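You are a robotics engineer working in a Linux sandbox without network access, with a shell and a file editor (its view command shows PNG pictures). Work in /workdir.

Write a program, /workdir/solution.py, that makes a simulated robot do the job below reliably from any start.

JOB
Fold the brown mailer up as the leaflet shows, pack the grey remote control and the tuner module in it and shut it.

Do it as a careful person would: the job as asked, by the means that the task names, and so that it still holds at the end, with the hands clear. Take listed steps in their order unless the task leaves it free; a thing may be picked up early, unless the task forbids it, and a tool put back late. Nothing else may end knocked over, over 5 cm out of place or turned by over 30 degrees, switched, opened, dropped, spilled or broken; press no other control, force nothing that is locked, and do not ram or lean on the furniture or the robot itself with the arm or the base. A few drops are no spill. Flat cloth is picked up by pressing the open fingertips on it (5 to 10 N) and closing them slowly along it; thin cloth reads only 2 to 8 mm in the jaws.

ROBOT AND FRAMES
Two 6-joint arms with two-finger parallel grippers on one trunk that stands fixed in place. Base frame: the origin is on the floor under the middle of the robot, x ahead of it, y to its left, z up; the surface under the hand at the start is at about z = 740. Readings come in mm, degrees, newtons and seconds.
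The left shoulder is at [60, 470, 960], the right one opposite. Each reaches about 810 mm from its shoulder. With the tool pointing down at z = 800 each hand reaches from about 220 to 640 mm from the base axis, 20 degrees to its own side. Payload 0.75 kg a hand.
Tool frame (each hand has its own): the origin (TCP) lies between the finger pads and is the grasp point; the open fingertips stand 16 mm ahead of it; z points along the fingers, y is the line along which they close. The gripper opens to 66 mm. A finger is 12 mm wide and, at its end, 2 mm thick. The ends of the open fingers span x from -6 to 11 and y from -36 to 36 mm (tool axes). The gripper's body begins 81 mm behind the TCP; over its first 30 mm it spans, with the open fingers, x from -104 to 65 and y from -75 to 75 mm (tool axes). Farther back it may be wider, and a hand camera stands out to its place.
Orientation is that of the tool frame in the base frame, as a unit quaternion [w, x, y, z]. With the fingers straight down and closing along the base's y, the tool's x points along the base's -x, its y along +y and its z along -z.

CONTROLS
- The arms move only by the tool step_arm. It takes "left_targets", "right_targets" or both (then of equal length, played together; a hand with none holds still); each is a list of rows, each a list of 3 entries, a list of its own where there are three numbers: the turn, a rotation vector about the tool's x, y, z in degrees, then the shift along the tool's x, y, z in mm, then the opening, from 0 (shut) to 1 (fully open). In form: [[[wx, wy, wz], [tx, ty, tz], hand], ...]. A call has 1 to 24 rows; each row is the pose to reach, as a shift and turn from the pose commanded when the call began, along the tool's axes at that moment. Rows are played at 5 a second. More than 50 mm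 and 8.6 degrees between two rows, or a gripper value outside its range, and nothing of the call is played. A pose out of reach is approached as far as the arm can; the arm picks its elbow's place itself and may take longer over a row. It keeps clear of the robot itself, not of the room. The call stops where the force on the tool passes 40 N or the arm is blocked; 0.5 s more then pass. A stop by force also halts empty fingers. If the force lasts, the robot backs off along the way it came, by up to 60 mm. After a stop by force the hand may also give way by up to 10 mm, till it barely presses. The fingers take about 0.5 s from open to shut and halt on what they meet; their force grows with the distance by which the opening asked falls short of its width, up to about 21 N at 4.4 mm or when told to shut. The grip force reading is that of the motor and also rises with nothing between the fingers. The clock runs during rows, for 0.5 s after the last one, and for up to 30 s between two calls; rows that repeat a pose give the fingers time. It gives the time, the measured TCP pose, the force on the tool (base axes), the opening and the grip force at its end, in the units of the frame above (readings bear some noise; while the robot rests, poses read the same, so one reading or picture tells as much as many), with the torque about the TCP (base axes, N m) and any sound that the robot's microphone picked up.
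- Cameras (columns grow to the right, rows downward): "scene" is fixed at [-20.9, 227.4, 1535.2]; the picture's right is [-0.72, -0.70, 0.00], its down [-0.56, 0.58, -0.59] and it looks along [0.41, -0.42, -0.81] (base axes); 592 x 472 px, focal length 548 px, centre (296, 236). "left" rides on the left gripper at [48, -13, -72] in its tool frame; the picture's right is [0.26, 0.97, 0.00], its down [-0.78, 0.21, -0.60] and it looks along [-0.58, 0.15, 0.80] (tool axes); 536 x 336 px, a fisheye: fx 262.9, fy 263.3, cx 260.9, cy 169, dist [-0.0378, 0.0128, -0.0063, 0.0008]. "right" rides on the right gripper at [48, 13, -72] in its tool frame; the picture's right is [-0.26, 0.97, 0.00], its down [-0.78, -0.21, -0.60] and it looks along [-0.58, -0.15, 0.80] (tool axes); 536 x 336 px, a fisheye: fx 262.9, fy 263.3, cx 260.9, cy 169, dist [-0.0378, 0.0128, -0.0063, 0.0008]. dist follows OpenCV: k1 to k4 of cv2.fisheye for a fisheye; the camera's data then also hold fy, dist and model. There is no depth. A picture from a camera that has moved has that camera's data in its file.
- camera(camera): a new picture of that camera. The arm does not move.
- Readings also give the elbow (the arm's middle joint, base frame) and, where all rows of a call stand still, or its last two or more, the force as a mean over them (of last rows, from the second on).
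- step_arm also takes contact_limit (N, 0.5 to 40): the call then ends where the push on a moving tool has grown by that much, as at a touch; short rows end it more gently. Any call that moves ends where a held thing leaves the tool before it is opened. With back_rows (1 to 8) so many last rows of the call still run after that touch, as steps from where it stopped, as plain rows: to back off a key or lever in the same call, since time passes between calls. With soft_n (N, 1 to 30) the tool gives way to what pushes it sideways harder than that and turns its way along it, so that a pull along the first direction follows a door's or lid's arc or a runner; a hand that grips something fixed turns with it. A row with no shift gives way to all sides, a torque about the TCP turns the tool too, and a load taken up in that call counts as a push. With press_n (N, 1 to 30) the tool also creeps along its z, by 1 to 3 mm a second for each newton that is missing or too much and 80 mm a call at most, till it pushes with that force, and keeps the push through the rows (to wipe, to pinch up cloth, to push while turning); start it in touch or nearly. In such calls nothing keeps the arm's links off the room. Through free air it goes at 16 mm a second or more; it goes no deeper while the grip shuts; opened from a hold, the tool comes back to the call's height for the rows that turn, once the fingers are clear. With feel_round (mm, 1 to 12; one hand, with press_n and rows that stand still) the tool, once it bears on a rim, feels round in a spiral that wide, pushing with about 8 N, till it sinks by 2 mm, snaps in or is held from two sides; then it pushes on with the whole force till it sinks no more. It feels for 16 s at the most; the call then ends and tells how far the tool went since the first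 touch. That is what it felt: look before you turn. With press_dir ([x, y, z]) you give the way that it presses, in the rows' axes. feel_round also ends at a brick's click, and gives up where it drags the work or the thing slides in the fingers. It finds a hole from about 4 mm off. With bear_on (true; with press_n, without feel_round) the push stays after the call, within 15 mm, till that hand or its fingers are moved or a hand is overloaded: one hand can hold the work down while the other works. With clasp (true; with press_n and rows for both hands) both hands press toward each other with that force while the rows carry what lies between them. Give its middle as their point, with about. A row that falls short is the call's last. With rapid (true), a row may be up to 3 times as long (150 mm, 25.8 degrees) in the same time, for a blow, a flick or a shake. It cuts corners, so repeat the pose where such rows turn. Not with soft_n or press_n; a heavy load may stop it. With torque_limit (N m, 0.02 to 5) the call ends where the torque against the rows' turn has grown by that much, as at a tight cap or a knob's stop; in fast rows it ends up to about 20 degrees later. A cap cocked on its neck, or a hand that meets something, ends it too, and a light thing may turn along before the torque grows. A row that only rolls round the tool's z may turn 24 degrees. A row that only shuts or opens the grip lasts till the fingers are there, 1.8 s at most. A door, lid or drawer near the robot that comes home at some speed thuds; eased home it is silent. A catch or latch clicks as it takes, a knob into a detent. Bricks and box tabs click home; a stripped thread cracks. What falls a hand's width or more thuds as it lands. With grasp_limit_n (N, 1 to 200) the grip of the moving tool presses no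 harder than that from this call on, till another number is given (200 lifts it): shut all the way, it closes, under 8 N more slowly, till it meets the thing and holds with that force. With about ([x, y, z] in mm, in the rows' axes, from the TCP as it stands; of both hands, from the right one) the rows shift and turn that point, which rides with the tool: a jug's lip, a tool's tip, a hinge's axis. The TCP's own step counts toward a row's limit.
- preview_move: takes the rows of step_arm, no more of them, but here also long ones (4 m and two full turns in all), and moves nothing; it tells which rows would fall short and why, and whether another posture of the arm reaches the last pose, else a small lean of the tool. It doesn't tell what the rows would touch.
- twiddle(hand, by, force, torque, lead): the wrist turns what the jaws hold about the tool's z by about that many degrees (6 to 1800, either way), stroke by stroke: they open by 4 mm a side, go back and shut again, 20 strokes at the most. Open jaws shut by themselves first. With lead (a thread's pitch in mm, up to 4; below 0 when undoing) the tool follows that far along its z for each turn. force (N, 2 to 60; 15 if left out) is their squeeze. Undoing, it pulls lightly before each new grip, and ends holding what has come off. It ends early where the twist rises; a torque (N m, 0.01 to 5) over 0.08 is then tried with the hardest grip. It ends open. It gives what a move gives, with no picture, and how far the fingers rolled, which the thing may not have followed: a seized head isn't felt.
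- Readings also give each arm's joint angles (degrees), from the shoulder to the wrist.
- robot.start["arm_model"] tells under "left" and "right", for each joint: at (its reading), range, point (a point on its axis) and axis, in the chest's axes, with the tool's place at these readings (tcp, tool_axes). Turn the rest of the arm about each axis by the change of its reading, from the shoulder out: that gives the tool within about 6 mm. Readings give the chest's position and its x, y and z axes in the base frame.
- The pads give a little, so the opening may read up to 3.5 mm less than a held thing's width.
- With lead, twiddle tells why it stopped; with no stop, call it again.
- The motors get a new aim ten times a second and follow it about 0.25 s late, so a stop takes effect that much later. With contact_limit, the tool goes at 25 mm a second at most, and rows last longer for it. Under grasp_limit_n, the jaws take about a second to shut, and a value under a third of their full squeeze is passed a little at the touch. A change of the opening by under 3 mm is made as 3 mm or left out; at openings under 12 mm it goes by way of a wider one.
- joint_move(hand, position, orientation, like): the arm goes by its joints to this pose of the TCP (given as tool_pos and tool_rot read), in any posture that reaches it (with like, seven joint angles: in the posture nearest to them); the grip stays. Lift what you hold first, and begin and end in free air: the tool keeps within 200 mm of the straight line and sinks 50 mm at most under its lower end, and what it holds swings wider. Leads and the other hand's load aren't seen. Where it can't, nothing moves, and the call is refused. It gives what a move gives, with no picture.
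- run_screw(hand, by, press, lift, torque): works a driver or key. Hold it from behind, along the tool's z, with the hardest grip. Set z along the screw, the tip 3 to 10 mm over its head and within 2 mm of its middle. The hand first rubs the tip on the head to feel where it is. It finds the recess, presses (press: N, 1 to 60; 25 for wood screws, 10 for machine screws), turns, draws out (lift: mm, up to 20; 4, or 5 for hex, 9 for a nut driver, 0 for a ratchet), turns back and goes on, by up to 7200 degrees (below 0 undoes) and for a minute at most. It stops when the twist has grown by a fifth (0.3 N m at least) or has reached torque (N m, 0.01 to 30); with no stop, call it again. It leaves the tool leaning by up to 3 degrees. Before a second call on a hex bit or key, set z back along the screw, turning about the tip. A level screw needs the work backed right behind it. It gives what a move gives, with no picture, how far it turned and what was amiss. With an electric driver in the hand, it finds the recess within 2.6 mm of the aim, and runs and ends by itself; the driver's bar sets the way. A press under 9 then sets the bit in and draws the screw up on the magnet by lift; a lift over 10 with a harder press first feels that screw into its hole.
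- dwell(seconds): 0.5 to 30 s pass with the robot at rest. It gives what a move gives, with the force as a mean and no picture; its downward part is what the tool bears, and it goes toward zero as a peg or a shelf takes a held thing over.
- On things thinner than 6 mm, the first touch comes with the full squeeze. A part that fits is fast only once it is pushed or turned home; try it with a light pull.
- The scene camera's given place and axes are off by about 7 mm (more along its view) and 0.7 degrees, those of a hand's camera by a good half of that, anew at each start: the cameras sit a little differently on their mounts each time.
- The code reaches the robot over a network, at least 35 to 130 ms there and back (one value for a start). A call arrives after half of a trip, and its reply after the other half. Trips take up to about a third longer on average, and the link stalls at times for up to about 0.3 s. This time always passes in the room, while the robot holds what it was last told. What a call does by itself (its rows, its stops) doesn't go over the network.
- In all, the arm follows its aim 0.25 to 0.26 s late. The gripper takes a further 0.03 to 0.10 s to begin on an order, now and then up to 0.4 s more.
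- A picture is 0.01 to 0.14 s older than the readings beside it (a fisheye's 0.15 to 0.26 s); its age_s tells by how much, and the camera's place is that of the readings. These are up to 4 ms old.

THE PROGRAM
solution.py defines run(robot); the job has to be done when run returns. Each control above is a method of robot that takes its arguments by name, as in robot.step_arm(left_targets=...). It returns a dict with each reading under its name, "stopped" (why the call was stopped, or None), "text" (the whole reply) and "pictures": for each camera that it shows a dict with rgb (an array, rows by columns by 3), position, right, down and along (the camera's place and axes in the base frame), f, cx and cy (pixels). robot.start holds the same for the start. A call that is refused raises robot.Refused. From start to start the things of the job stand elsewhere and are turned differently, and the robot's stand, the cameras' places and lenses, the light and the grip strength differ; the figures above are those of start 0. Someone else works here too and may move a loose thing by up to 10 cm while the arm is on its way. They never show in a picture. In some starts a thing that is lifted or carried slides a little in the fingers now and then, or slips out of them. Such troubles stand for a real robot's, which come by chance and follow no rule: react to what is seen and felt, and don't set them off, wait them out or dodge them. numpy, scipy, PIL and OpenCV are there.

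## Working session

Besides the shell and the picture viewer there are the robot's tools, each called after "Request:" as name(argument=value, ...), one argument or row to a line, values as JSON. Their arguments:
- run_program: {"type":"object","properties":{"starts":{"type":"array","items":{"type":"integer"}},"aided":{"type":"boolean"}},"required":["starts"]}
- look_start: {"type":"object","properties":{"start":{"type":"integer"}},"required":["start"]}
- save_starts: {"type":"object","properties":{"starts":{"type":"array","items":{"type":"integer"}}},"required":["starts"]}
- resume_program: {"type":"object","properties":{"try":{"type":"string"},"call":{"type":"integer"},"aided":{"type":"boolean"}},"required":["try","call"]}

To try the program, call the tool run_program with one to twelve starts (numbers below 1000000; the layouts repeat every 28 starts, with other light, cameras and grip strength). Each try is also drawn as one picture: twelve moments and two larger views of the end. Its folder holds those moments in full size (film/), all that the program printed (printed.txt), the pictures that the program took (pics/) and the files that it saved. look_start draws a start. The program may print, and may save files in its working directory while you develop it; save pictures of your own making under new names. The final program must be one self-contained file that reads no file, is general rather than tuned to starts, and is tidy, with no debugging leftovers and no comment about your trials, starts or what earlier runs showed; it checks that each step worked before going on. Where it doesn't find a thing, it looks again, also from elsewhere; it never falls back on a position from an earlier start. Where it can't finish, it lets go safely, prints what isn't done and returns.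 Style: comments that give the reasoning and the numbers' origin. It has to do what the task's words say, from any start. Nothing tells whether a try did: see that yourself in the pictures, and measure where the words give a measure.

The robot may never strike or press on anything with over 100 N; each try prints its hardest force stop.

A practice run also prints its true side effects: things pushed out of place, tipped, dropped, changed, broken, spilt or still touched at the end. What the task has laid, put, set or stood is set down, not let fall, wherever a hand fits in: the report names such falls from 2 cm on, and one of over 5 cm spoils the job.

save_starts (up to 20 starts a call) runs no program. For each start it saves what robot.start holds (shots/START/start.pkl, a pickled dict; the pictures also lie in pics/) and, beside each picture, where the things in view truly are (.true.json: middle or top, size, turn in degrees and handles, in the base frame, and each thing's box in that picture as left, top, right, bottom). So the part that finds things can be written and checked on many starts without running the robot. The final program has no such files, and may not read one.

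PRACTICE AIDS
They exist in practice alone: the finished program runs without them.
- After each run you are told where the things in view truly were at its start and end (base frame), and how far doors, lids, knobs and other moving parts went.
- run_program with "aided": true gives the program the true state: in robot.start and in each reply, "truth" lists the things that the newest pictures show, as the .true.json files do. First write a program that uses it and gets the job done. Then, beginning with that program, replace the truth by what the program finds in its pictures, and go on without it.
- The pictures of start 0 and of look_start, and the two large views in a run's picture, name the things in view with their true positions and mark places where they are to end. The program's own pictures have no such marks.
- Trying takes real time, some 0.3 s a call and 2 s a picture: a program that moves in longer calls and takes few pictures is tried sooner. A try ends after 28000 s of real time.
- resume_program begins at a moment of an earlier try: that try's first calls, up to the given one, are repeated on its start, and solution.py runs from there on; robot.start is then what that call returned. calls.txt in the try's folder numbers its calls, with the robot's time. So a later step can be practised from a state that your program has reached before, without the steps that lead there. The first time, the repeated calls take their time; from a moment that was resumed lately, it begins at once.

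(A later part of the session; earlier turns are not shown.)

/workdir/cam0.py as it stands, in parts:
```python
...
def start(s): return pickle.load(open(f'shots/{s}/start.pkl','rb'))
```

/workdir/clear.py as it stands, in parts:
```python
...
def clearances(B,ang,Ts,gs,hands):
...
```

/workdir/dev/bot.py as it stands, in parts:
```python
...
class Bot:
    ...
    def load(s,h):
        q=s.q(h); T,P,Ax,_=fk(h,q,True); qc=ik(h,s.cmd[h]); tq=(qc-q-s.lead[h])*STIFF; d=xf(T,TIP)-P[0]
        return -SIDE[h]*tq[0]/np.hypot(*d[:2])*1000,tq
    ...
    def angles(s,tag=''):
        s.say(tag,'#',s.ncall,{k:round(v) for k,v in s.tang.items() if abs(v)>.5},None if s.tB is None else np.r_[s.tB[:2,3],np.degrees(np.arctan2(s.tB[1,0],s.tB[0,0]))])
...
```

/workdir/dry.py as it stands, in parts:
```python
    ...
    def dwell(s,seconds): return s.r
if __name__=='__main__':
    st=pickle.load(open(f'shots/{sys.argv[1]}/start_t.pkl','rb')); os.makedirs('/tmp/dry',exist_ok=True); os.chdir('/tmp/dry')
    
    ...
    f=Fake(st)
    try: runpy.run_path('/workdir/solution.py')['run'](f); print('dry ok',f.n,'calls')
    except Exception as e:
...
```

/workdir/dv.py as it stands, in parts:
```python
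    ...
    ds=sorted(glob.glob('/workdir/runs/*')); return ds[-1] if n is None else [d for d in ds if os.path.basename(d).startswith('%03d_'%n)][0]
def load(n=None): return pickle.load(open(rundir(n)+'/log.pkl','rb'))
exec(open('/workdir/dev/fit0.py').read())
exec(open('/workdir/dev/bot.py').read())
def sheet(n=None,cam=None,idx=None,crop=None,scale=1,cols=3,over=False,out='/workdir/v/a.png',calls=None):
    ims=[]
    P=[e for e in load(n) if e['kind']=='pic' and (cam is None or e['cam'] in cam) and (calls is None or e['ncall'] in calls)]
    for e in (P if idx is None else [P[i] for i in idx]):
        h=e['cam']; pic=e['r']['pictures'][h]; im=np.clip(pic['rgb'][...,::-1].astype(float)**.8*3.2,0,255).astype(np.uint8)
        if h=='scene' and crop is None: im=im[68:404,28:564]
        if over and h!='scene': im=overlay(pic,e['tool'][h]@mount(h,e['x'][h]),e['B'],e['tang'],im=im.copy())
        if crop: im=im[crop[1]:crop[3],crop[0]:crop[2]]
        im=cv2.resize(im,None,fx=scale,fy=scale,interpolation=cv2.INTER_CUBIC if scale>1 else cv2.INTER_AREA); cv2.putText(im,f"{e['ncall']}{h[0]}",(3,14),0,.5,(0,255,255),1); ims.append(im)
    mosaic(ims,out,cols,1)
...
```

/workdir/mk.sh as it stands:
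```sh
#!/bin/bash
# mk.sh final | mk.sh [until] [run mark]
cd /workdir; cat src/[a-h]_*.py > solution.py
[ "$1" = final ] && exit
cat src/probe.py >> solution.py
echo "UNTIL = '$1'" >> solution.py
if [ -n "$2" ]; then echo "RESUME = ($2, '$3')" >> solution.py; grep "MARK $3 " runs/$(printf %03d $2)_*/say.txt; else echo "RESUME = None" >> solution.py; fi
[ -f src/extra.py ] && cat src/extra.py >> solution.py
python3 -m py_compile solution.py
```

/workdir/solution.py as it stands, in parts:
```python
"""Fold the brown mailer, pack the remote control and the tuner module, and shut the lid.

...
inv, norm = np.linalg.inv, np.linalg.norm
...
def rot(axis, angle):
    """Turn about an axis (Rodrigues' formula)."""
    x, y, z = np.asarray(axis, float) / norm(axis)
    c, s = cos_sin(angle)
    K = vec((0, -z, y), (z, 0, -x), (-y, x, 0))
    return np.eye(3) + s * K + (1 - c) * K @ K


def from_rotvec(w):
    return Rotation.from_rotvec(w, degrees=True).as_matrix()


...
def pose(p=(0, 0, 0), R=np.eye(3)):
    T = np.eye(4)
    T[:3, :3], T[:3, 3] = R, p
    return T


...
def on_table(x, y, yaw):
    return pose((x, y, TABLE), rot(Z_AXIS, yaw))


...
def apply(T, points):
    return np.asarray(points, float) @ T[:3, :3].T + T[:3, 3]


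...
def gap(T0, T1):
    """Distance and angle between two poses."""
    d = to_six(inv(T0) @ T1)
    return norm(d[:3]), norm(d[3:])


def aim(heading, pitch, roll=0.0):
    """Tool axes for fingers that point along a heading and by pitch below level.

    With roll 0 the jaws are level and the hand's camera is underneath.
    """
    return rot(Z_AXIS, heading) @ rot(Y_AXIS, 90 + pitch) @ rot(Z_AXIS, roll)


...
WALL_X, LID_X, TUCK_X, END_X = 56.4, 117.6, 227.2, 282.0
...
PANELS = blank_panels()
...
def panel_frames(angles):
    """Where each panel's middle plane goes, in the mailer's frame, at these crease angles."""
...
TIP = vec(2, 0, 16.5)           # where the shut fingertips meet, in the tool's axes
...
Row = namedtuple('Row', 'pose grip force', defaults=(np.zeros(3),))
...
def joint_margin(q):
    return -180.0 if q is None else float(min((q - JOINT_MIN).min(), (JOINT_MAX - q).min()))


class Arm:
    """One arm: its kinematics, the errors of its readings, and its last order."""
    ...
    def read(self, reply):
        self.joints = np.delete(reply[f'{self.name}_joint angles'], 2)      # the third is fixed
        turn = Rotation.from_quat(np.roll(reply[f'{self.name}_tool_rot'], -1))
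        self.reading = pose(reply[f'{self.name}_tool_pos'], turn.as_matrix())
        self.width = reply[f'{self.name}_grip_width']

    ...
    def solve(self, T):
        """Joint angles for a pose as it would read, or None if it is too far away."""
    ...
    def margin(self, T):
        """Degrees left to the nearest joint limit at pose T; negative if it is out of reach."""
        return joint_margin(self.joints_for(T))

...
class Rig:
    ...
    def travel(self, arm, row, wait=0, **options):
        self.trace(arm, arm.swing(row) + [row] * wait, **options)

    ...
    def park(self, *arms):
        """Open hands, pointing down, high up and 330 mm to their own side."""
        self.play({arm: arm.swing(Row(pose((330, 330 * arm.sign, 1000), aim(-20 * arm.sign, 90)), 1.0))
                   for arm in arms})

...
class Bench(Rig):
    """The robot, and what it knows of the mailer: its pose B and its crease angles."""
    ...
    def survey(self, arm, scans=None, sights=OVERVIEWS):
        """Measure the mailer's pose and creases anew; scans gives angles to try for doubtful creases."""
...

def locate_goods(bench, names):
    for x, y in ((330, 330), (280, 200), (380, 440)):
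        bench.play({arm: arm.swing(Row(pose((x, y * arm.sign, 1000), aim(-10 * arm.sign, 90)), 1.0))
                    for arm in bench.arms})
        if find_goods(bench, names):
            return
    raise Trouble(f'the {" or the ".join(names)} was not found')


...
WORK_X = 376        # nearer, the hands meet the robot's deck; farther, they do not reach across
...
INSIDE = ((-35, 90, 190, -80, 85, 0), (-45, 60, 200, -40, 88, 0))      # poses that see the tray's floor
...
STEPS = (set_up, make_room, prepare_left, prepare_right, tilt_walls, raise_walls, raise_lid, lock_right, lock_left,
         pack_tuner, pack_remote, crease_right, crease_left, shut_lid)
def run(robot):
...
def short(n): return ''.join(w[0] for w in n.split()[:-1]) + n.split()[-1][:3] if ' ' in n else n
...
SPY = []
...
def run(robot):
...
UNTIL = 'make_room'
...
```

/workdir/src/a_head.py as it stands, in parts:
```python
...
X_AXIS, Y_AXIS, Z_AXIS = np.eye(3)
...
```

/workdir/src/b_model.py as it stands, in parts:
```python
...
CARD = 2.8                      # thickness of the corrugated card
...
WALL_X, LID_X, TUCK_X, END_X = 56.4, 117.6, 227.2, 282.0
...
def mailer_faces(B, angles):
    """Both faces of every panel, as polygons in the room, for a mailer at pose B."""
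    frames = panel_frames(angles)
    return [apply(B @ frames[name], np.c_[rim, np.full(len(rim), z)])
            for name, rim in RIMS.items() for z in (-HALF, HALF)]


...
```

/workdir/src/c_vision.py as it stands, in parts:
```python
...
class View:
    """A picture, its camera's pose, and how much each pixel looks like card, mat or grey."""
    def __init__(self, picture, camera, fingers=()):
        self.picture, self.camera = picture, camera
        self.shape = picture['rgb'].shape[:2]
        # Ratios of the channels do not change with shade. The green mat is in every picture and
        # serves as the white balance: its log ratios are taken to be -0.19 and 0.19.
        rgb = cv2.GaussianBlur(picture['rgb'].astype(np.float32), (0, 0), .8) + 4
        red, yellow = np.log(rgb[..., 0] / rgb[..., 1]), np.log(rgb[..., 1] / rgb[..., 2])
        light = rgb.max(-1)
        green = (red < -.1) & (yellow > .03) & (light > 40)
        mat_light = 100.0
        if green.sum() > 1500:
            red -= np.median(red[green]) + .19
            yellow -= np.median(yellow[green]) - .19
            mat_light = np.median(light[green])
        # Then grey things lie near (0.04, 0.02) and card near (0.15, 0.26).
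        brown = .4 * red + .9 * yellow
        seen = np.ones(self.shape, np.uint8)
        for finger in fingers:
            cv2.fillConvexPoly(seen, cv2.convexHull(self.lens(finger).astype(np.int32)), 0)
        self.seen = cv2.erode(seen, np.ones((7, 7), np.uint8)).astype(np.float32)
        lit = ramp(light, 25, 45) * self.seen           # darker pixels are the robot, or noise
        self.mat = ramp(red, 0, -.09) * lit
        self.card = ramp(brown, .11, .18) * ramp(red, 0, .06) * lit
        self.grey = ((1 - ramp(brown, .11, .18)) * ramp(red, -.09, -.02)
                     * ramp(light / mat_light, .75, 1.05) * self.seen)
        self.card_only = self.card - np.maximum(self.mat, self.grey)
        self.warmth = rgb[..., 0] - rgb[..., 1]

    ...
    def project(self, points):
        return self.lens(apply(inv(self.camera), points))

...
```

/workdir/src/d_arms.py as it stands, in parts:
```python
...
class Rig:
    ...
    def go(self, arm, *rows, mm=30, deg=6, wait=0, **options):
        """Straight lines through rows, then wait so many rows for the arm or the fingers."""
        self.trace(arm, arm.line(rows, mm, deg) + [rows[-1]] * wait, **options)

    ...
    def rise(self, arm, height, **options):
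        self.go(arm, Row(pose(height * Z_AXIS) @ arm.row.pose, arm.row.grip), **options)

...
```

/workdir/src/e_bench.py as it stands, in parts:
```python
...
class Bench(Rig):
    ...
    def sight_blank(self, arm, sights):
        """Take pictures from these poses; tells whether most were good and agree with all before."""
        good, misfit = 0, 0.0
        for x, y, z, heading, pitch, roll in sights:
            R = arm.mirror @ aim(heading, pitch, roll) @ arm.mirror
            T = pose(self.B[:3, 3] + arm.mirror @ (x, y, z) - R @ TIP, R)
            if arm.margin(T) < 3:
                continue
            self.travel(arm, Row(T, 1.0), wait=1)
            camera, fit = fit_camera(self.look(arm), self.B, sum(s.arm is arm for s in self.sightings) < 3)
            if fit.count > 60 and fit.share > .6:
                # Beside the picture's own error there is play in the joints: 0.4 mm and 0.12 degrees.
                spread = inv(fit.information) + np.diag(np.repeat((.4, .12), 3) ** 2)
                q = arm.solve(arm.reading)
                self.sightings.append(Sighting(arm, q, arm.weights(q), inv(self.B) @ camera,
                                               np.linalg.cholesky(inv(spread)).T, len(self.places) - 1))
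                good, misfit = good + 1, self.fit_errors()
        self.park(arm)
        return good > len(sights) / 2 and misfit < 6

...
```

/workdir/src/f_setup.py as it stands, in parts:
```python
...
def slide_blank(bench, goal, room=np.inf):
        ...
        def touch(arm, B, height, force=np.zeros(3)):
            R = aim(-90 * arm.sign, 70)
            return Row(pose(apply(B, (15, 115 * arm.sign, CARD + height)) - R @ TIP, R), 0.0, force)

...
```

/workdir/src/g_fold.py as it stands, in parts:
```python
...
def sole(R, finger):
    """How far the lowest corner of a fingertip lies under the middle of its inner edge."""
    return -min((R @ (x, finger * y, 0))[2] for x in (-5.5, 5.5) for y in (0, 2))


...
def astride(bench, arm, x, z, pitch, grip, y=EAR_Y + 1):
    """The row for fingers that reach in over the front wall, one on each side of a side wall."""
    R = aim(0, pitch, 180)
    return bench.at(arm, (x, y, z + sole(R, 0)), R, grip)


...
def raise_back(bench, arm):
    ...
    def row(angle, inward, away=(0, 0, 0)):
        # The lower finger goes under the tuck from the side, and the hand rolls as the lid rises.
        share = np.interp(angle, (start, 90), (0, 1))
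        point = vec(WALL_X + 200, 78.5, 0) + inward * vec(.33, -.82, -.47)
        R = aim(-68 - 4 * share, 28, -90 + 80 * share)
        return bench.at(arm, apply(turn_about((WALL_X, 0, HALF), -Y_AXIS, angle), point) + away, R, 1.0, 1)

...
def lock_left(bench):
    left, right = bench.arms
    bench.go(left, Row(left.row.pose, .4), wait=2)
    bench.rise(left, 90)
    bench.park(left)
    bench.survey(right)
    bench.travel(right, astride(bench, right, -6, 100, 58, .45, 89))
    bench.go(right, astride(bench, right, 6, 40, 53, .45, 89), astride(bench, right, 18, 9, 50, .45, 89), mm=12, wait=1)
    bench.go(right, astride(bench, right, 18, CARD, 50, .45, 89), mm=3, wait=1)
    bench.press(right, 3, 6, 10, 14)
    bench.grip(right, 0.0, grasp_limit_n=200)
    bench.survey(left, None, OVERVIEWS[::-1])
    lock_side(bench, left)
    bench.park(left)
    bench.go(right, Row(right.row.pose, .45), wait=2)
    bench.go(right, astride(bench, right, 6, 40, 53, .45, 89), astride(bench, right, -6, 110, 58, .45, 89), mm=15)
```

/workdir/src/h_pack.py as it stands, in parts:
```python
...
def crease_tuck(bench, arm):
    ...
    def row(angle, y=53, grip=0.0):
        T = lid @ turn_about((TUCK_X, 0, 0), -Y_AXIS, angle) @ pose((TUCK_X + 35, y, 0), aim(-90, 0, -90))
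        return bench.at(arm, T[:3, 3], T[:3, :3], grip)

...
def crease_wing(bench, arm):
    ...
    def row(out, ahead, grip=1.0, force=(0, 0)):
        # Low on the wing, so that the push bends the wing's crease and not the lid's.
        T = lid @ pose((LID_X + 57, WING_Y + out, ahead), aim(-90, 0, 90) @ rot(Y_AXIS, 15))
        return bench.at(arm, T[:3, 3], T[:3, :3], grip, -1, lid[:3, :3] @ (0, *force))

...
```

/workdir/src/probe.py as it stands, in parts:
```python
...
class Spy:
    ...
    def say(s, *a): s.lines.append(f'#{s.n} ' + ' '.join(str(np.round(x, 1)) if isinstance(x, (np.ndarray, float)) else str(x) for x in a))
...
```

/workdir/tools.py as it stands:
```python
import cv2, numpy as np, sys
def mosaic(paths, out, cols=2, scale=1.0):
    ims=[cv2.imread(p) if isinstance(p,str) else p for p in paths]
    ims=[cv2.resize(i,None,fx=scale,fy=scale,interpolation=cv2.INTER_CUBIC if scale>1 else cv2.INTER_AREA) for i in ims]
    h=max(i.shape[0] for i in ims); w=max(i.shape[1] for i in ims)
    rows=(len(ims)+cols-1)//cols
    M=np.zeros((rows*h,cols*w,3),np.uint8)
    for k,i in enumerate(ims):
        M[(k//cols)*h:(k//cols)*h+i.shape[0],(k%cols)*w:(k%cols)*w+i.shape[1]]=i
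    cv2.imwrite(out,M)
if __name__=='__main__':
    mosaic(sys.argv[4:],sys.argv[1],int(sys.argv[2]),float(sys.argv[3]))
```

```bash
cd /workdir && cat > dry2.py <<'E'
"""dry2.py first_step B.x B.y yaw [leaf]: kinematic run of solution.py with clearances."""
import sys,pickle,os,inspect
import numpy as np
from scipy.spatial import cKDTree
exec(open('/workdir/solution.py').read())
def _box(x,y,z,step=7.):
    ax=[np.linspace(a,b,max(2,int((b-a)/step)+1)) for a,b in(x,y,z)]; G=np.stack(np.meshgrid(*ax,indexing='ij'),-1); m=np.zeros(G.shape[:3],bool)
    m[[0,-1]]=True; m[:,[0,-1]]=True; m[:,:,[0,-1]]=True; return G[m]
def _finger(z0,z1):
    out=[]
    for z in np.arange(z0,z1,-4.):
        yi=np.interp(-z,[-16.5,50,74],[0,7,8]); yo=np.interp(-z,[-16.5,20,40,74],[2,20,25,26]); xa=np.interp(-z,[-16.5,42,56],[-3,-25,-19]); xb=np.interp(-z,[-16.5,42,56],[8,26,20])
        out.append(_box((xa,xb),(yi,yo),(z,z+.01),6.))
    return np.concatenate(out)
FT=_finger(16.5,-82)
BODY=np.concatenate([_box((-19,19),(-75,75),(-98,-81)),_box((-37,12),(-18,18),(-134,-87)),_box((-68,-37),(-12,12),(-134,-118)),
    apply(pose((-87,0,-117),rot((0,1,0),25)),_box((-23,23),(-22,22),(-13,13))),_box((-30,38),(-30,30),(-225,-134),12)])
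def shape(a,g):
    cam=np.concatenate([_box((44,65),(-13*a.sign-13,-13*a.sign+13),(-92,-70)),_box((20,46),(-13*a.sign-6,-13*a.sign+6),(-90,-84))])
    return np.concatenate([(FT+[0,33*g,0])*[1,s,1] for s in(1,-1)]),np.concatenate([BODY,cam])
def poly_dist(P,poly):
    poly=np.array(poly,float); a=poly; e=np.roll(poly,-1,0)-a; d=P[:,None,:2]-a; t=np.clip((d*e).sum(-1)/(e*e).sum(-1),0,1)
    r=norm(d-t[...,None]*e,axis=-1).min(1)
    cr=((a[:,1]>P[:,None,1])!=((a+e)[:,1]>P[:,None,1]))&(d[...,0]<e[:,0]*d[...,1]/np.where(e[:,1]==0,1e-9,e[:,1]))
    return np.hypot(np.where(cr.sum(1)%2,0,r),P[:,2])-1.4
LEAF=float(os.environ.get('LEAF',640)); WIDE=float(os.environ.get('WIDE',300))
class Refused(Exception): pass
class Fake:
    Refused=Refused
    def __init__(s,start):
        s.start=start; s.r=dict(start); s.arms={h:Arm(h,k,start) for h,k in(('left',1),('right',-1))}; s.T={h:a.reading for h,a in s.arms.items()}; s.rows=0; s.calls=0
    def step_arm(s,left_targets=None,right_targets=None,**k):
        s.calls+=1; s.rows+=len(left_targets or right_targets)
        for h,rows in(('left',left_targets),('right',right_targets)):
            if rows is None: continue
            assert len(rows)<=24; prev=np.eye(4)
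            for w,t,g in rows:
                D=pose(t,from_rotvec(w)); d,a=gap(prev,D); prev=D; assert d<=50 and a<=8.6 and 0<=g<=1,(d,a,g)
                q=s.arms[h].solve(s.T[h]@D); assert joint_margin(q)>0,('limit',q)
            s.T[h]=T=s.T[h]@D; s.r=dict(s.r); s.r[h+'_tool_pos']=T[:3,3].tolist(); s.r[h+'_tool_rot']=np.roll(Rotation.from_matrix(T[:3,:3]).as_quat(),1).tolist(); s.r[h+'_joint angles']=np.insert(q,2,0).tolist(); s.r[h+'_grip_width']=66*g if g else 40
        return s.r
    def check(s,b,orders,who):
        free=any(f.function in('travel','park','locate_goods') for f in inspect.stack(0)[:6]); n=len(next(iter(orders.values()))); worst={}; F=panel_frames(b.angles)
        def low(k,v): worst[k]=min(worst.get(k,1e9),v)
        for i in sorted({*range(0,n,2),n-1}):
            rows={a:orders[a][i].row if a in orders else a.row for a in b.arms}; W={a:[apply(r.pose,p) for p in shape(a,r.grip)] for a,r in rows.items()}
            for a in orders:
                h=a.name[0]; P=np.concatenate(W[a]); Q=P[abs(P[:,1])<200]
                if len(Q): low(h+'leaf',((LEAF-Q[:,0])*.866+(Q[:,2]-740)*.5).min()-10)
                low(h+'deck',np.hypot(np.maximum(P[:,0]-185,0),np.maximum(P[:,2]-833,0)).min()-8); low(h+'table',W[a][1][:,2].min()-765)
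                Q=P[P[:,2]<860]
                if len(Q) and h=='l': low('wide',WIDE-Q[:,1].max())
                low(h+'joint',joint_margin(orders[a][i].joints)-8)
                if b.B is not None:
                  for name in PANELS:
                    Q=apply(inv(b.B@F[name]),P if free else W[a][1]); Q=Q[abs(Q[:,2])<15]
                    if len(Q): low(h+('~' if free else 'body ')+short(name),poly_dist(Q,PANELS[name][3]).min()-(10 if free else 4))
            low('hands',cKDTree(np.concatenate(W[b.left])).query(np.concatenate(W[b.right])[::2],distance_upper_bound=60)[0].min()-15)
        bad=' '.join(f'{k}:{v:.0f}' for k,v in worst.items() if v<0)
        if bad: print('  ',who,[f.function for f in inspect.stack(0) if f.function in [x.__name__ for x in STEPS]],bad)
    def prepare(s,b,names,first):
        b.B=on_table(*map(float,sys.argv[2:5])); b.goal=b.B; b.room=LEAF
        b.goods={'tuner module':on_table(500,230,50),'remote control':on_table(420,-370,80)}; b.park(*b.arms)
        return names.index(sys.argv[1])
Bench.look=lambda b,arm=None:None
Bench.measure=lambda *a:True
def _sight(b,arm,sights):
    for x,y,z,hd,p,r in sights:
        R=arm.mirror@aim(hd,p,r)@arm.mirror; T=pose(b.B[:3,3]+arm.mirror@(x,y,z)-R@TIP,R)
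        if arm.margin(T)<3: print('skip',arm.name,x,y,z); continue
        b.travel(arm,Row(T,1.))
    b.park(arm); return True
Bench.sight_blank=_sight; Bench.find_blank=lambda b:None
class Good: share=1
find_goods=lambda *a:True
find_block=lambda v,size,*a:(1,SPY[1].goods['tuner module' if size[0]==40 else 'remote control'])
fit_block=lambda v,T,size:(T,Good)
XS=[16,-21,25,25,25]
def find_inside(b,arm,name,r): b.survey(arm,None,INSIDE); return pose((XS.pop(0),0,0))
def clear_table(b): b.goal=on_table(min(WORK_X,LEAF-END_X-8),-10,0)
_roll=roll_side
def roll_side(b,arm): _roll(b,arm); b.clicks=2
_init=Bench.__init__
def _i(b,r): _init(b,r); SPY.append(b)
Bench.__init__=_i
RESUME=None; UNTIL=os.environ.get('UNTIL','')
if __name__=='__main__':
    os.makedirs('/tmp/dry',exist_ok=True); os.chdir('/tmp/dry'); f=Fake(pickle.load(open('/workdir/shots/10/start.pkl','rb'))); run(f); print(f.calls,'calls',f.rows/5+f.calls*.6,'s')
E
time python3 dry2.py set_up 376 -10 0
```

```text
   prop_front:3 ['raise_walls'] ltable:-9 lbody front:-2
   prop_front:4 ['raise_walls'] ltable:-16 lbody front:-5 lbody lfear:-3
   prop_front:5 ['raise_walls'] ltable:-16 lbody front:-5 lbody lfear:-3
   raise_back:12 ['raise_lid'] rleaf:-8 rjoint:-1
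   raise_back:14 ['raise_lid'] rleaf:-1
   raise_back:15 ['raise_lid'] ltable:-16 lbody front:-5 lbody lfear:-3
   roll_side:23 ['lock_right'] rbody tuck:-1
   roll_side:23 ['lock_right'] rbody tuck:-2
   roll_side:23 ['lock_right'] rbody lid:-1 rbody tuck:-2
   roll_side:23 ['lock_right'] rbody lid:-0 rbody tuck:-2
   roll_side:23 ['lock_right'] rbody tuck:-2
   roll_side:24 ['lock_right'] rbody tuck:-2
   roll_side:27 ['lock_right'] rbody lid:-0 rbody tuck:-2
   roll_side:27 ['lock_right'] rbody lid:-2 rbody tuck:-3 rbody rwin:-1
   roll_side:32 ['lock_right'] rbody tuck:-0
   lock_left:2 ['lock_left'] ltable:-16 lbody front:-5 lbody lfear:-3
   lock_left:4 ['lock_left'] l~lwin:-11
   lock_left:8 ['lock_left'] rbody front:-0
   lock_left:9 ['lock_left'] rbody front:-0
   lock_left:10 ['lock_left'] rbody front:-0
   roll_side:13 ['lock_left'] wide:-54
   roll_side:14 ['lock_left'] wide:-52
   roll_side:15 ['lock_left'] wide:-44
   roll_side:23 ['lock_left'] lbody tuck:-1
   roll_side:23 ['lock_left'] lbody tuck:-2 hands:-2
   roll_side:23 ['lock_left'] lbody lid:-1 lbody tuck:-2 hands:-3
   roll_side:23 ['lock_left'] lbody lid:-0 lbody tuck:-2 hands:-1
   roll_side:23 ['lock_left'] lbody tuck:-2
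   roll_side:24 ['lock_left'] lbody tuck:-2
   roll_side:27 ['lock_left'] lbody lid:-0 lbody tuck:-2
   roll_side:27 ['lock_left'] lbody lid:-2 lbody tuck:-3 lbody lwin:-1
   roll_side:32 ['lock_left'] lbody tuck:-0
   lock_left:14 ['lock_left'] rbody front:-0
   pick:8 ['pack_tuner'] wide:-12
   pick:13 ['pack_tuner'] wide:-8
   crease_tuck:10 ['crease_right'] rbody rwin:-1
   crease_tuck:11 ['crease_right'] rbody rwin:-1
right:1486', 'crease_tuck:1451', 'trace:676', 'play:1617', 'orders_for:625', 'next_order:581'] Trouble('the right hand cannot reach [405. -70. 943.]')
276 calls 638.8 s
real	0m11.759s
user	0m11.803s
sys	0m0.072s
```

```bash
cd /workdir && python3 - <<'E'
s=open('src/h_pack.py').read()
s=s.replace("pose((TUCK_X + 35, y, 0), aim(-90, 0, -90))","pose((TUCK_X + 35, y, 0), aim(-90, 0, 90))").replace("aim(-90, 0, 90) @ rot(Y_AXIS, 15)","aim(-90, 0, -90) @ rot(Y_AXIS, 15)")
open('src/h_pack.py','w').write(s)
s=open('src/g_fold.py').read()
s=s.replace("28, -90 + 80 * share)","28, -62 + 52 * share)")
s=s.replace("""    bench.rise(left, 90)
    bench.park(left)
""","""    bench.rise(left, 90)
    bench.go(left, astride(bench, left, -10, 130, 60, .4))
    bench.park(left)
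""")
open('src/g_fold.py','w').write(s)
E
./mk.sh; LEAF=630 python3 dry2.py raise_lid 376 -10 0 | grep -v roll_side; echo; LEAF=630 UNTIL=raise_walls python3 dry2.py set_up 340 -10 0; for p in "320 79 40" "395 -158 -26" "330 -158 40" "395 79 -26"; do echo $p; LEAF=700 UNTIL=make_room python3 dry2.py set_up $p; done
```

```text
   raise_back:12 ['raise_lid'] rleaf:-29 rtable:-37 rjoint:-6
   raise_back:14 ['raise_lid'] rleaf:-25 rtable:-27 rjoint:-5
   pick:8 ['pack_tuner'] wide:-12
   pick:13 ['pack_tuner'] wide:-8
   crease_wing:14 ['crease_left'] l~lwin:-11 wide:-32
   crease_wing:15 ['crease_left'] wide:-20
   crease_wing:18 ['crease_left'] wide:-4
   crease_left:6 ['crease_left'] wide:-3
   shut_lid:37 ['shut_lid'] rbody tuck:-4
   shut_lid:37 ['shut_lid'] rbody tuck:-5
   shut_lid:41 ['shut_lid'] rbody tuck:-5
ok
161 calls 367.20000000000005 s

   prop_front:3 ['raise_walls'] ltable:-9 lbody front:-2
   prop_front:4 ['raise_walls'] ltable:-16 lbody front:-5 lbody lfear:-3
   prop_front:5 ['raise_walls'] ltable:-16 lbody front:-5 lbody lfear:-3
ok
158 calls 380.40000000000003 s
320 79 40
   slide_blank:18 ['make_room'] ldeck:-4
   slide_blank:19 ['make_room'] ldeck:-8
ok
41 calls 109.39999999999999 s
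395 -158 -26
skip left 0 90 200
skip left 20 70 140
skip left 0 90 200
#10 FAIL ['make_room:1029', 'slide_blank:1010', 'swing:601'] Trouble('the left hand cannot reach [459. -57. 839.]')
10 calls 24.6 s
330 -158 40
skip left 0 90 200
skip left 0 90 200
   slide_blank:19 ['make_room'] ldeck:-0
ok
39 calls 105.6 s
395 79 -26
ok
41 calls 109.39999999999999 s
```

```bash
cd /workdir && python3 - <<'E'
s=open('src/f_setup.py').read()
s=s.replace("R = aim(-90 * arm.sign, 70)","R = aim(-90 * arm.sign, 62)").replace("(15, 115 * arm.sign, CARD + height)","(20, 128 * arm.sign, CARD + sole(R, 0) + height)")
open('src/f_setup.py','w').write(s)
s=open('src/e_bench.py').read()
s=s.replace("""            T = pose(self.B[:3, 3] + arm.mirror @ (x, y, z) - R @ TIP, R)
            if arm.margin(T) < 3:
                continue
            self.travel(arm, Row(T, 1.0), wait=1)
""","""            poses = [pose(self.B[:3, 3] + arm.mirror @ (x, y + nearer, z) - R @ TIP, R) for nearer in (0, 40, 80, 120)]
            self.travel(arm, Row(max(poses, key=lambda T: min(arm.margin(T), 10)), 1.0), wait=1)
""")
open('src/e_bench.py','w').write(s)
s=open('dry2.py').read()
s=s.replace("""T=pose(b.B[:3,3]+arm.mirror@(x,y,z)-R@TIP,R)
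        if arm.margin(T)<3: print('skip',arm.name,x,y,z); continue
""","""T=max([pose(b.B[:3,3]+arm.mirror@(x,y+k,z)-R@TIP,R) for k in(0,40,80,120)],key=lambda T:min(arm.margin(T),10))
""").replace("b.goal=b.B;","b.goal=b.B; b.angles['back']=12.*(names.index(sys.argv[1])>4);").replace("shots/10/start.pkl'","shots/%s/start.pkl'%os.environ.get('S',10)").replace("Bench.find_blank=lambda b:None","Bench.find_blank=lambda b:None")
open('dry2.py','w').write(s)
E
./mk.sh; LEAF=630 UNTIL=raise_lid python3 dry2.py raise_lid 376 -10 0; python3 - <<'E'
import json,glob,subprocess,os
for s in range(28):
    T={}
    for f in glob.glob(f'/workdir/shots/{s}/pics/*.true.json'):
        for t in json.load(open(f))['things']: T[t['name']]=t
    m=T['brown mailer']; a=[str(x) for x in(*m['centre'][:2],(m['yaw']+90+180)%360-180)]
    o=subprocess.run(['python3','dry2.py','set_up',*a],capture_output=True,text=True,env=dict(os.environ,S=str(s),LEAF='700',UNTIL='make_room',WIDE='300')).stdout.split('\n')[:-2]
    if o!=['ok']: print(s,a,o)
E
```

```text
   raise_back:12 ['raise_lid'] rleaf:-8 rjoint:-0
   raise_back:14 ['raise_lid'] rleaf:-1
ok
9 calls 24.799999999999997 s
3 ['341.0', '79.0', '-15.0'] ["   slide_blank:18 ['make_room'] wide:-4", "   slide_blank:19 ['make_room'] wide:-4", 'ok']
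```

```bash
cd /workdir && ./mk.sh make_room && cat > rs.sh <<'E'
#!/bin/bash
# rs.sh N [grep pattern]: say.txt of the last N runs (headline lines only unless a pattern is given)
cd /workdir
for d in $(ls -d runs/* | tail -${1:-1}); do echo "== $d"; if [ -n "$2" ]; then grep -E "$2" $d/say.txt; else grep -vE '^#[0-9]+ \. ' $d/say.txt; fi | cut -c1-${W:-170}; done
E
```

```text
(no output)
```

Request:
run_program(
  starts=[8,25],
  aided=true,
)

```text
start 8: the program ran to its end; ended at 49 s after 32 calls; force stops 0; side effects: none; picture: runs/077_start8/film.png
truly, at the start (base frame, mm): brown mailer middle [372.0, -133.0, 741.0], turned -59.0 degrees; grey remote control middle [409.0, -410.0, 749.0], turned 88.0 degrees; brown mailer inside top [375.0, -131.0, 743.0], turned -59.0 degrees; tuner module middle [347.0, 184.0, 748.0], turned -135.0 degrees; brown mailer left wall top middle [290.0, 2.0, 741.0], turned to 0.0 degrees (shut 90.0, open 0.0); brown mailer left inner wall middle [273.0, 31.0, 741.0], turned to 0.0 degrees (shut 90.0, open 0.0); brown mailer left outer wall middle [308.0, -27.0, 741.0], turned to -0.0 degrees (shut 90.0, open 0.0); brown mailer left back ear middle [386.0, 10.0, 741.0], turned to 0.0 degrees (shut 90.0, open 0.0); brown mailer left front ear middle [239.0, -79.0, 741.0], turned to -0.0 degrees (shut 90.0, open 0.0); brown mailer right front ear middle [358.0, -275.0, 741.0], turned to -0.0 degrees (shut 90.0, open 0.0); brown mailer right wall top middle [454.0, -268.0, 741.0], turned to 0.0 degrees (shut 90.0, open 0.0); brown mailer right outer wall middle [436.0, -239.0, 741.0], turned to -0.0 degrees (shut 90.0, open 0.0); brown mailer right inner wall middle [471.0, -296.0, 741.0],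 turned to 0.0 degrees (shut 90.0, open 0.0); brown mailer left lid wing middle [466.0, 46.0, 741.0], turned to 0.0 degrees (shut 90.0, open 0.0); brown mailer back wall middle [447.0, -88.0, 741.0], turned to -0.0 degrees (shut 90.0, open 0.0); brown mailer front wall middle [298.0, -178.0, 741.0], turned to 0.0 degrees (shut 90.0, open 0.0)
truly, at the end (base frame, mm): brown mailer middle [372.0, -133.0, 741.0], turned -59.0 degrees; grey remote control middle [409.0, -410.0, 749.0], turned 88.0 degrees; brown mailer inside top [375.0, -131.0, 743.0], turned -59.0 degrees; tuner module middle [347.0, 184.0, 748.0], turned -135.0 degrees; lens brush middle [375.0, 327.0, 789.0], turned -90.0 degrees; air blower middle [450.0, 327.0, 796.0], turned -90.0 degrees; swab tube middle [525.0, 327.0, 785.0], turned -90.0 degrees; caddy middle [480.0, 483.0, 754.0], turned -90.0 degrees; brown mailer right front ear middle [358.0, -275.0, 741.0], turned to -0.0 degrees (shut 90.0, open 0.0); brown mailer right inner wall middle [471.0, -296.0, 741.0], turned to 0.0 degrees (shut 90.0, open 0.0); brown mailer right wall top middle [454.0, -268.0, 741.0], turned to 0.0 degrees (shut 90.0, open 0.0); screen cleaner middle [600.0, 327.0, 792.0], turned -90.0 degrees; brown mailer right outer wall middle [436.0, -239.0, 741.0], turned to -0.0 degrees (shut 90.0, open 0.0); brown mailer front wall middle [298.0, -178.0, 741.0], turned to 0.0 degrees (shut 90.0, open 0.0); brown mailer right back ear middle [505.0, -187.0, 741.0], turned to 0.0 degrees (shut 90.0, open 0.0); brown mailer back wall middle [447.0, -88.0, 741.0], turned to -0.0 degrees (shut 90.0, open 0.0)
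truly, parts that move: brown mailer left wall top turns from 90 (shut) to 0 (open) degrees: 0 at the start, 0 to 0 on the way, 0 at the end; brown mailer left inner wall turns from 90 (shut) to 0 (open) degrees: 0 at the start, 0 to 0 on the way, 0 at the end; brown mailer left outer wall turns from 90 (shut) to 0 (open) degrees: -0 at the start, -0 to -0 on the way, -0 at the end; brown mailer left back ear turns from 90 (shut) to 0 (open) degrees: 0 at the start, 0 to 0 on the way, 0 at the end; brown mailer left front ear turns from 90 (shut) to 0 (open) degrees: -0 at the start, -0 to -0 on the way, -0 at the end; brown mailer right front ear turns from 90 (shut) to 0 (open) degrees: -0 at the start, -0 to -0 on the way, -0 at the end; brown mailer right wall top turns from 90 (shut) to 0 (open) degrees: 0 at the start, 0 to 0 on the way, 0 at the end; brown mailer right outer wall turns from 90 (shut) to 0 (open) degrees: -0 at the start, -0 to -0 on the way, -0 at the end
#32 FAIL ['make_room:1026', 'clear_table:967', 'locate_goods:868'] Trouble('the tuner module or the remote control was not found')

start 25: the program ran to its end; ended at 186 s after 102 calls; force stops 0; side effects: none; picture: runs/077_start25/film.png
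truly, at the start (base frame, mm): brown mailer middle [335.0, -102.0, 741.0], turned -50.0 degrees; grey remote control middle [503.0, -306.0, 749.0], turned 152.0 degrees; brown mailer inside top [338.0, -99.0, 743.0], turned -50.0 degrees; tuner module middle [361.0, 227.0, 748.0], turned 34.0 degrees; brown mailer left back ear middle [328.0, 41.0, 741.0], turned to 0.0 degrees (shut 90.0, open 0.0); brown mailer left lid wing middle [402.0, 89.0, 741.0], turned to 0.0 degrees (shut 90.0, open 0.0); brown mailer back wall middle [402.0, -46.0, 741.0], turned to -0.0 degrees (shut 90.0, open 0.0); brown mailer left outer wall middle [256.0, -6.0, 741.0], turned to -0.0 degrees (shut 90.0, open 0.0); brown mailer lid middle [468.0, 8.0, 741.0], turned to -0.0 degrees (shut 90.0, open 0.0); brown mailer left wall top middle [234.0, 20.0, 741.0], turned to 0.0 degrees (shut 90.0, open 0.0); brown mailer right front ear middle [342.0, -245.0, 741.0], turned to -0.0 degrees (shut 90.0, open 0.0); brown mailer left inner wall middle [213.0, 46.0, 741.0], turned to 0.0 degrees (shut 90.0, open 0.0); brown mailer right inner wall middle [456.0, -249.0, 741.0], turned to 0.0 degrees (shut 90.0, open 0.0); brown mailer right wall top middle [435.0, -223.0, 741.0], turned to 0.0 degrees (shut 90.0, open 0.0); brown mailer right outer wall middle [414.0, -197.0, 741.0], turned to -0.0 degrees (shut 90.0, open 0.0); brown mailer tuck flap middle [531.0, 60.0, 741.0], turned to -0.0 degrees (shut 90.0, open 0.0)
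truly, at the end (base frame, mm): brown mailer middle [360.0, -13.0, 742.0], turned -88.0 degrees; grey remote control middle [503.0, -306.0, 749.0], turned 152.0 degrees; brown mailer inside top [364.0, -13.0, 743.0], turned -88.0 degrees; tuner module middle [361.0, 321.0, 748.0], turned 4.0 degrees; lens brush middle [325.0, 377.0, 789.0], turned -90.0 degrees; air blower middle [400.0, 377.0, 796.0], turned -90.0 degrees; swab tube middle [475.0, 377.0, 785.0], turned -90.0 degrees; brown mailer right inner wall middle [368.0, -204.0, 742.0], turned to -0.0 degrees (shut 90.0, open 0.0); brown mailer left inner wall middle [352.0, 178.0, 742.0], turned to -0.0 degrees (shut 90.0, open 0.0); brown mailer right wall top middle [367.0, -170.0, 742.0], turned to 0.6 degrees (shut 90.0, open 0.0); screen cleaner middle [550.0, 377.0, 792.0], turned -90.0 degrees; brown mailer left wall top middle [354.0, 145.0, 742.0], turned to 0.5 degrees (shut 90.0, open 0.0); brown mailer right outer wall middle [365.0, -137.0, 742.0], turned to -0.0 degrees (shut 90.0, open 0.0); brown mailer right front ear middle [279.0, -131.0, 742.0], turned to 0.0 degrees (shut 90.0, open 0.0); brown mailer left outer wall middle [355.0, 111.0, 742.0], turned to -0.0 degrees (shut 90.0, open 0.0); caddy middle [430.0, 533.0, 754.0], turned -90.0 degrees
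truly, parts that move: brown mailer left back ear turns from 90 (shut) to 0 (open) degrees: 0 at the start, 0 to 0.1 on the way, 0.1 at the end; brown mailer left lid wing turns from 90 (shut) to 0 (open) degrees: 0 at the start, 0 to 0 on the way, 0 at the end; brown mailer back wall turns from 90 (shut) to 0 (open) degrees: -0 at the start, -0 to -0 on the way, -0 at the end; brown mailer left outer wall turns from 90 (shut) to 0 (open) degrees: -0 at the start, -0.1 to -0 on the way, -0 at the end; brown mailer lid turns from 90 (shut) to 0 (open) degrees: -0 at the start, -0 to -0 on the way, 0 at the end; brown mailer left wall top turns from 90 (shut) to 0 (open) degrees: 0 at the start, 0 to 0.5 on the way, 0.5 at the end; brown mailer right front ear turns from 90 (shut) to 0 (open) degrees: -0 at the start, -0 to -0 on the way, 0 at the end; brown mailer left inner wall turns from 90 (shut) to 0 (open) degrees: 0 at the start, 0 to 0 on the way, -0 at the end
ok
```

```bash
cd /workdir && W=140 ./rs.sh 2 'cal|find|BLOCK|SURVEY|MARK|slide|STOP|move_good|FAIL' | cut -d' ' -f1- ; cat > sv.py <<'E'
"""sv.py run[_start] calls... : sheet of logged views with overlays (yellow: estimate, red: truth)"""
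import sys,glob,pickle,os
exec(''.join(open(f).read() for f in sorted(glob.glob('/workdir/src/[a-c]_*.py'))))
from tools import mosaic
np.set_printoptions(precision=1,suppress=True,linewidth=200)
def rd(r): 
    n,_,s=str(r).partition('_'); return sorted(glob.glob(f'/workdir/runs/{int(n):03d}_start{s or "*"}'))[0]
def load(r): return pickle.load(open(rd(r)+'/log.pkl','rb'))
def view(e):
    v=View(e['picture'],e['camera']); m=e['seen'].astype(np.float32); v.seen=m
    for k in('mat','card','grey','card_only'): setattr(v,k,getattr(v,k)*m)
    return v
def draw(im,v,faces,col,k):
    for f in faces:
        if (apply(inv(v.camera),f)[:,2]>3).all(): cv2.polylines(im,[(((v.project(f)+.5)*k-.5)*16).astype(np.int32)],True,col,1,cv2.LINE_AA,4)
def image(e,mode='o',k=1):
    v=view(e); im=np.clip(e['picture']['rgb'][...,::-1].astype(float)**.8*3.2,0,255).astype(np.uint8)
    if 'c' in mode: im=(np.dstack([v.grey,v.mat+v.grey*.6,v.card])*255).clip(0,255).astype(np.uint8)
    im=cv2.resize(im,None,fx=k,fy=k,interpolation=cv2.INTER_CUBIC if k>1 else cv2.INTER_AREA)
    if 't' in mode and e['tB'] is not None: draw(im,v,mailer_faces(e['tB'],e['tang'])[1::2],(0,0,255),k)
    if 'o' in mode and e['B'] is not None: draw(im,v,mailer_faces(e.get('fitB',e['B']),e.get('fit',e['angles']))[1::2],(0,255,255),k)
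    cv2.putText(im,f"{e['n']}{e['cam'][0]}",(3,14),0,.5,(0,255,255),1); return im
if __name__=='__main__':
    ims=[]; mode=os.environ.get('M','o'); k=float(os.environ.get('K',1))
    for a in sys.argv[1:]:
        r,_,c=a.partition(':'); L=load(r); ims+=[image(e,mode,k) for e in L if not c or str(e['n']) in c.split(',')]
    mosaic(ims,'/workdir/v/a.png',int(os.environ.get('C',3)),1)
E
python3 -c "
from sv import *
print([(e['n'],e['by']) for e in load('77_8')])"
```

```text
== runs/077_start25
#4 . cal l n287 s0.99 e0.24 misfit 0.6 off [-9.1  4.4  0.1]
#6 . cal l n173 s0.79 e0.14 misfit 0.2 off [-5.5  4.6  1. ]
#8 . cal l n195 s0.74 e0.10 misfit 0.3 off [-7.   4.7 -0.5]
#10 . cal l n254 s0.95 e0.23 misfit 0.3 off [-7.7  5.4 -0.9]
#13 . cal r n301 s0.96 e0.20 misfit 0.8 off [-2.8  4.7 -0.4]
#15 . cal r n293 s0.96 e0.32 misfit 0.3 off [-4.   6.3 -0.7]
#17 . cal r n310 s0.89 e0.25 misfit 0.4 off [-4.4  7.4 -0.9]
#19 . cal r n294 s1.00 e0.15 misfit 0.8 off [-3.8  5.6 -0.6]
#22 . cal l n268 s1.00 e0.21 misfit 0.8 off [-3.9  5.6 -0.6]
#23 MARK set_up t 42.2 real 20 
#26 . find 132 0.43 [678. 127.  90.]
#26 . find 132 0.80 [ 492. -305.  150.]
#26 . find 80 0.50 [672. 127.  90.]
#26 . find 80 0.64 [ 660. -257.   90.]
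#29 . find 132 0.64 [645.  76. 174.]
#29 . find 132 0.74 [ 678. -260.   84.]
#29 . find 80 0.76 [354. 226.  36.]
#29 . find 80 0.77 [354. 229.  30.]
#33 . find 80 0.55 [354. 229.  36.]
#33 BLOCK _fit_block:3 n128 s0.65 e0.17 [354. 230.  33.] off [-7.   2.7 -0.6]
#35 BLOCK _fit_block:3 n119 s0.61 e0.15 [355. 228.  34.] off [-6.   1.1  0.1]
#38 . move_good:8 l [287.6 310.   11.8] F [ 0 -1  2] w 39.0 
#39 . move_good:9 l [287.6 309.8   6.6] F [ 0  1 10] w 39.0 
#40 . move_good:13 l [288.  308.9   6.4] F [ 1 -1  1] w 65.9 
#41 . move_good:14 l [287.2 311.8  93.8] F [-1  0 -5] w 65.9 
#44 . find 132 0.44 [678. 124.  90.]
#44 . find 132 0.80 [ 492. -305.  150.]
#44 . find 80 0.58 [351. 319.   6.]
#44 . find 80 0.65 [ 657. -257.   90.]
#47 . find 132 0.65 [642.  73.   0.]
#47 . find 132 0.73 [ 678. -257.   84.]
#47 . find 80 0.74 [351. 316.   6.]
#47 . find 80 0.78 [354. 316.   0.]
#50 . slide_blank:17 l [ 21.6 128.2  84.7] F [ 0 -2  3] w 0.0 
#51 . slide_blank:18 l [ 20.2 129.3  13.7] F [0 3 4] w 0.0 
#53 . slide_blank:19 l [169.5 139.7   8.1] F [-5  8 13] w 0.0  B[354 -22   7]
#54 . slide_blank:21 l [170.7 143.   90.3] F [ 0  1 -6] w 0.0 
#55 . slide_blank:24 l [-24.5 340.6 243. ] F [ 7 -4  1] w 65.9 
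#56 . slide_blank:25 r [-71.4  61.1 197.1] F [-1  3 -4] w 65.9 
#57 SURVEY slide_blank:25 r True n441 s1.00 e0.27 B [348. -21.   7.] off [-4.6  1.1 -0.3] 
#58 . slide_blank:17 l [ 17.1 128.1  85. ] F [-4  5  2] w 0.0 
#59 . slide_blank:18 l [ 18.2 127.4  12.7] F [-4  3  3] w 0.0 
#60 . slide_blank:19 l [ 36.6 131.    8. ] F [-9  3 12] w 0.0  B[360 -13   3]
#61 . slide_blank:21 l [ 38.5 136.4  91.7] F [ 0 -1 -6] w 0.0 
#62 . slide_blank:24 l [-25.3 340.6 243. ] F [ 7 -3  1] w 65.9 
#63 . slide_blank:25 r [-69.5  61.9 196.3] F [ 0  2 -3] w 65.9 
#64 SURVEY slide_blank:25 r True n490 s1.00 e0.20 B [354. -11.   2.] off [-6.   2.2  0.4] 
#67 . cal l n446 s1.00 e0.28 misfit 0.8 off [-6.7  1.6  0.2]
#69 . cal l n246 s0.98 e0.15 misfit 0.8 off [-6.5  1.3  0.3]
#71 . cal l n183 s0.99 e0.15 misfit 0.8 off [-6.3  1.4  0.3]
#73 . cal l n287 s0.99 e0.20 misfit 0.8 off [-6.   0.7  0.2]
#75 . cal l n244 s0.99 e0.18 misfit 0.8 off [-6.3  0.8  0.3]
#77 . cal l n249 s0.98 e0.23 misfit 1.1 off [-6.   0.6  0.3]
#79 . cal l n224 s0.90 e0.25 misfit 1.0 off [-6.   0.6  0.3]
#81 . cal l n299 s1.00 e0.17 misfit 1.1 off [-6.1  0.7  0.3]
#84 . cal r n494 s1.00 e0.25 misfit 1.1 off [-6.4  0.8  0.2]
#86 . cal r n271 s0.99 e0.28 misfit 1.1 off [-6.4  0.6  0.2]
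#88 . cal r n195 s0.97 e0.12 misfit 1.1 off [-6.1  0.6  0.2]
#90 . cal r n294 s0.99 e0.33 misfit 1.2 off [-5.7  0.9  0.3]
#92 . cal r n264 s1.00 e0.26 misfit 1.1 off [-4.8  1.4  0.4]
#94 . cal r n257 s0.99 e0.20 misfit 1.1 off [-4.6  1.3  0.4]
#96 . cal r n233 s0.91 e0.24 misfit 1.1 off [-4.7  1.1  0.4]
#98 . cal r n372 s0.99 e0.20 misfit 1.1 off [-4.9  0.9  0.4]
#101 . cal l n439 s1.00 e0.31 misfit 1.1 off [-4.9  1.   0.4]
#102 MARK make_room t 186.4 real 99 
== runs/077_start8
#4 . cal l n279 s0.97 e0.21 misfit 2.9 off [-1.1  9.1  1. ]
#6 . cal l n177 s0.77 e0.14 misfit 1.6 off [14.2  1.3  2.5]
#8 . cal l n239 s0.85 e0.19 misfit 0.6 off [10.7 -1.1  0.7]
#10 . cal l n221 s0.97 e0.20 misfit 0.7 off [9.3 1.3 0.5]
#13 . cal r n302 s0.98 e0.18 misfit 1.2 off [-1.2  2.6 -0.4]
#15 . cal r n272 s0.94 e0.27 misfit 0.7 off [-3.4  2.  -0.3]
#17 . cal r n292 s0.89 e0.18 misfit 0.7 off [-5.   3.2 -0.6]
#19 . cal r n271 s0.99 e0.13 misfit 0.7 off [-5.   2.3 -0.5]
#22 . cal l n306 s1.00 e0.19 misfit 0.7 off [-5.2  2.  -0.4]
#23 MARK set_up t 42.1 real 20 
#26 . find 132 0.58 [597. 448.   0.]
#26 . find 132 0.73 [ 399. -413.   90.]
#26 . find 80 0.54 [585. 406.  90.]
#26 . find 80 0.41 [345. 181.  36.]
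#29 . find 132 0.49 [339. 175.  42.]
#29 . find 132 0.48 [ 399. -407.   90.]
#32 . find 132 0.51 [597. 451.   0.]
#32 . find 132 0.68 [ 408. -413.   90.]
#32 . find 80 0.64 [336. 202.  42.]
#32 . find 80 0.29 [ 489. -311.  102.]
#32 FAIL ['make_room:1026', 'clear_table:967', 'locate_goods:868'] Trouble('the tuner module or the remote control was not found')
[(2, 'find_blank:6'), (4, 'sight_blank:7'), (6, 'sight_blank:7'), (8, 'sight_blank:7'), (10, 'sight_blank:7'), (13, 'sight_blank:7'), (15, 'sight_blank:7'), (17, 'sight_blank:7'), (19, 'sight_blank:7'), (22, 'sight_blank:7'), (25, 'find_goods:2'), (26, 'find_goods:2'), (28, 'find_goods:2'), (29, 'find_goods:2'), (31, 'find_goods:2'), (32, 'find_goods:2')]
```

```bash
cd /workdir && M=p python3 sv.py 77_8:25,26,28 77_25:25,26,28 && cp v/a.png v/b.png && M=c python3 sv.py 77_8:25,26,28 77_25:25,26,28 && python3 tools.py v/a.png 1 1 v/b.png v/a.png
```

```text
(no output)
```

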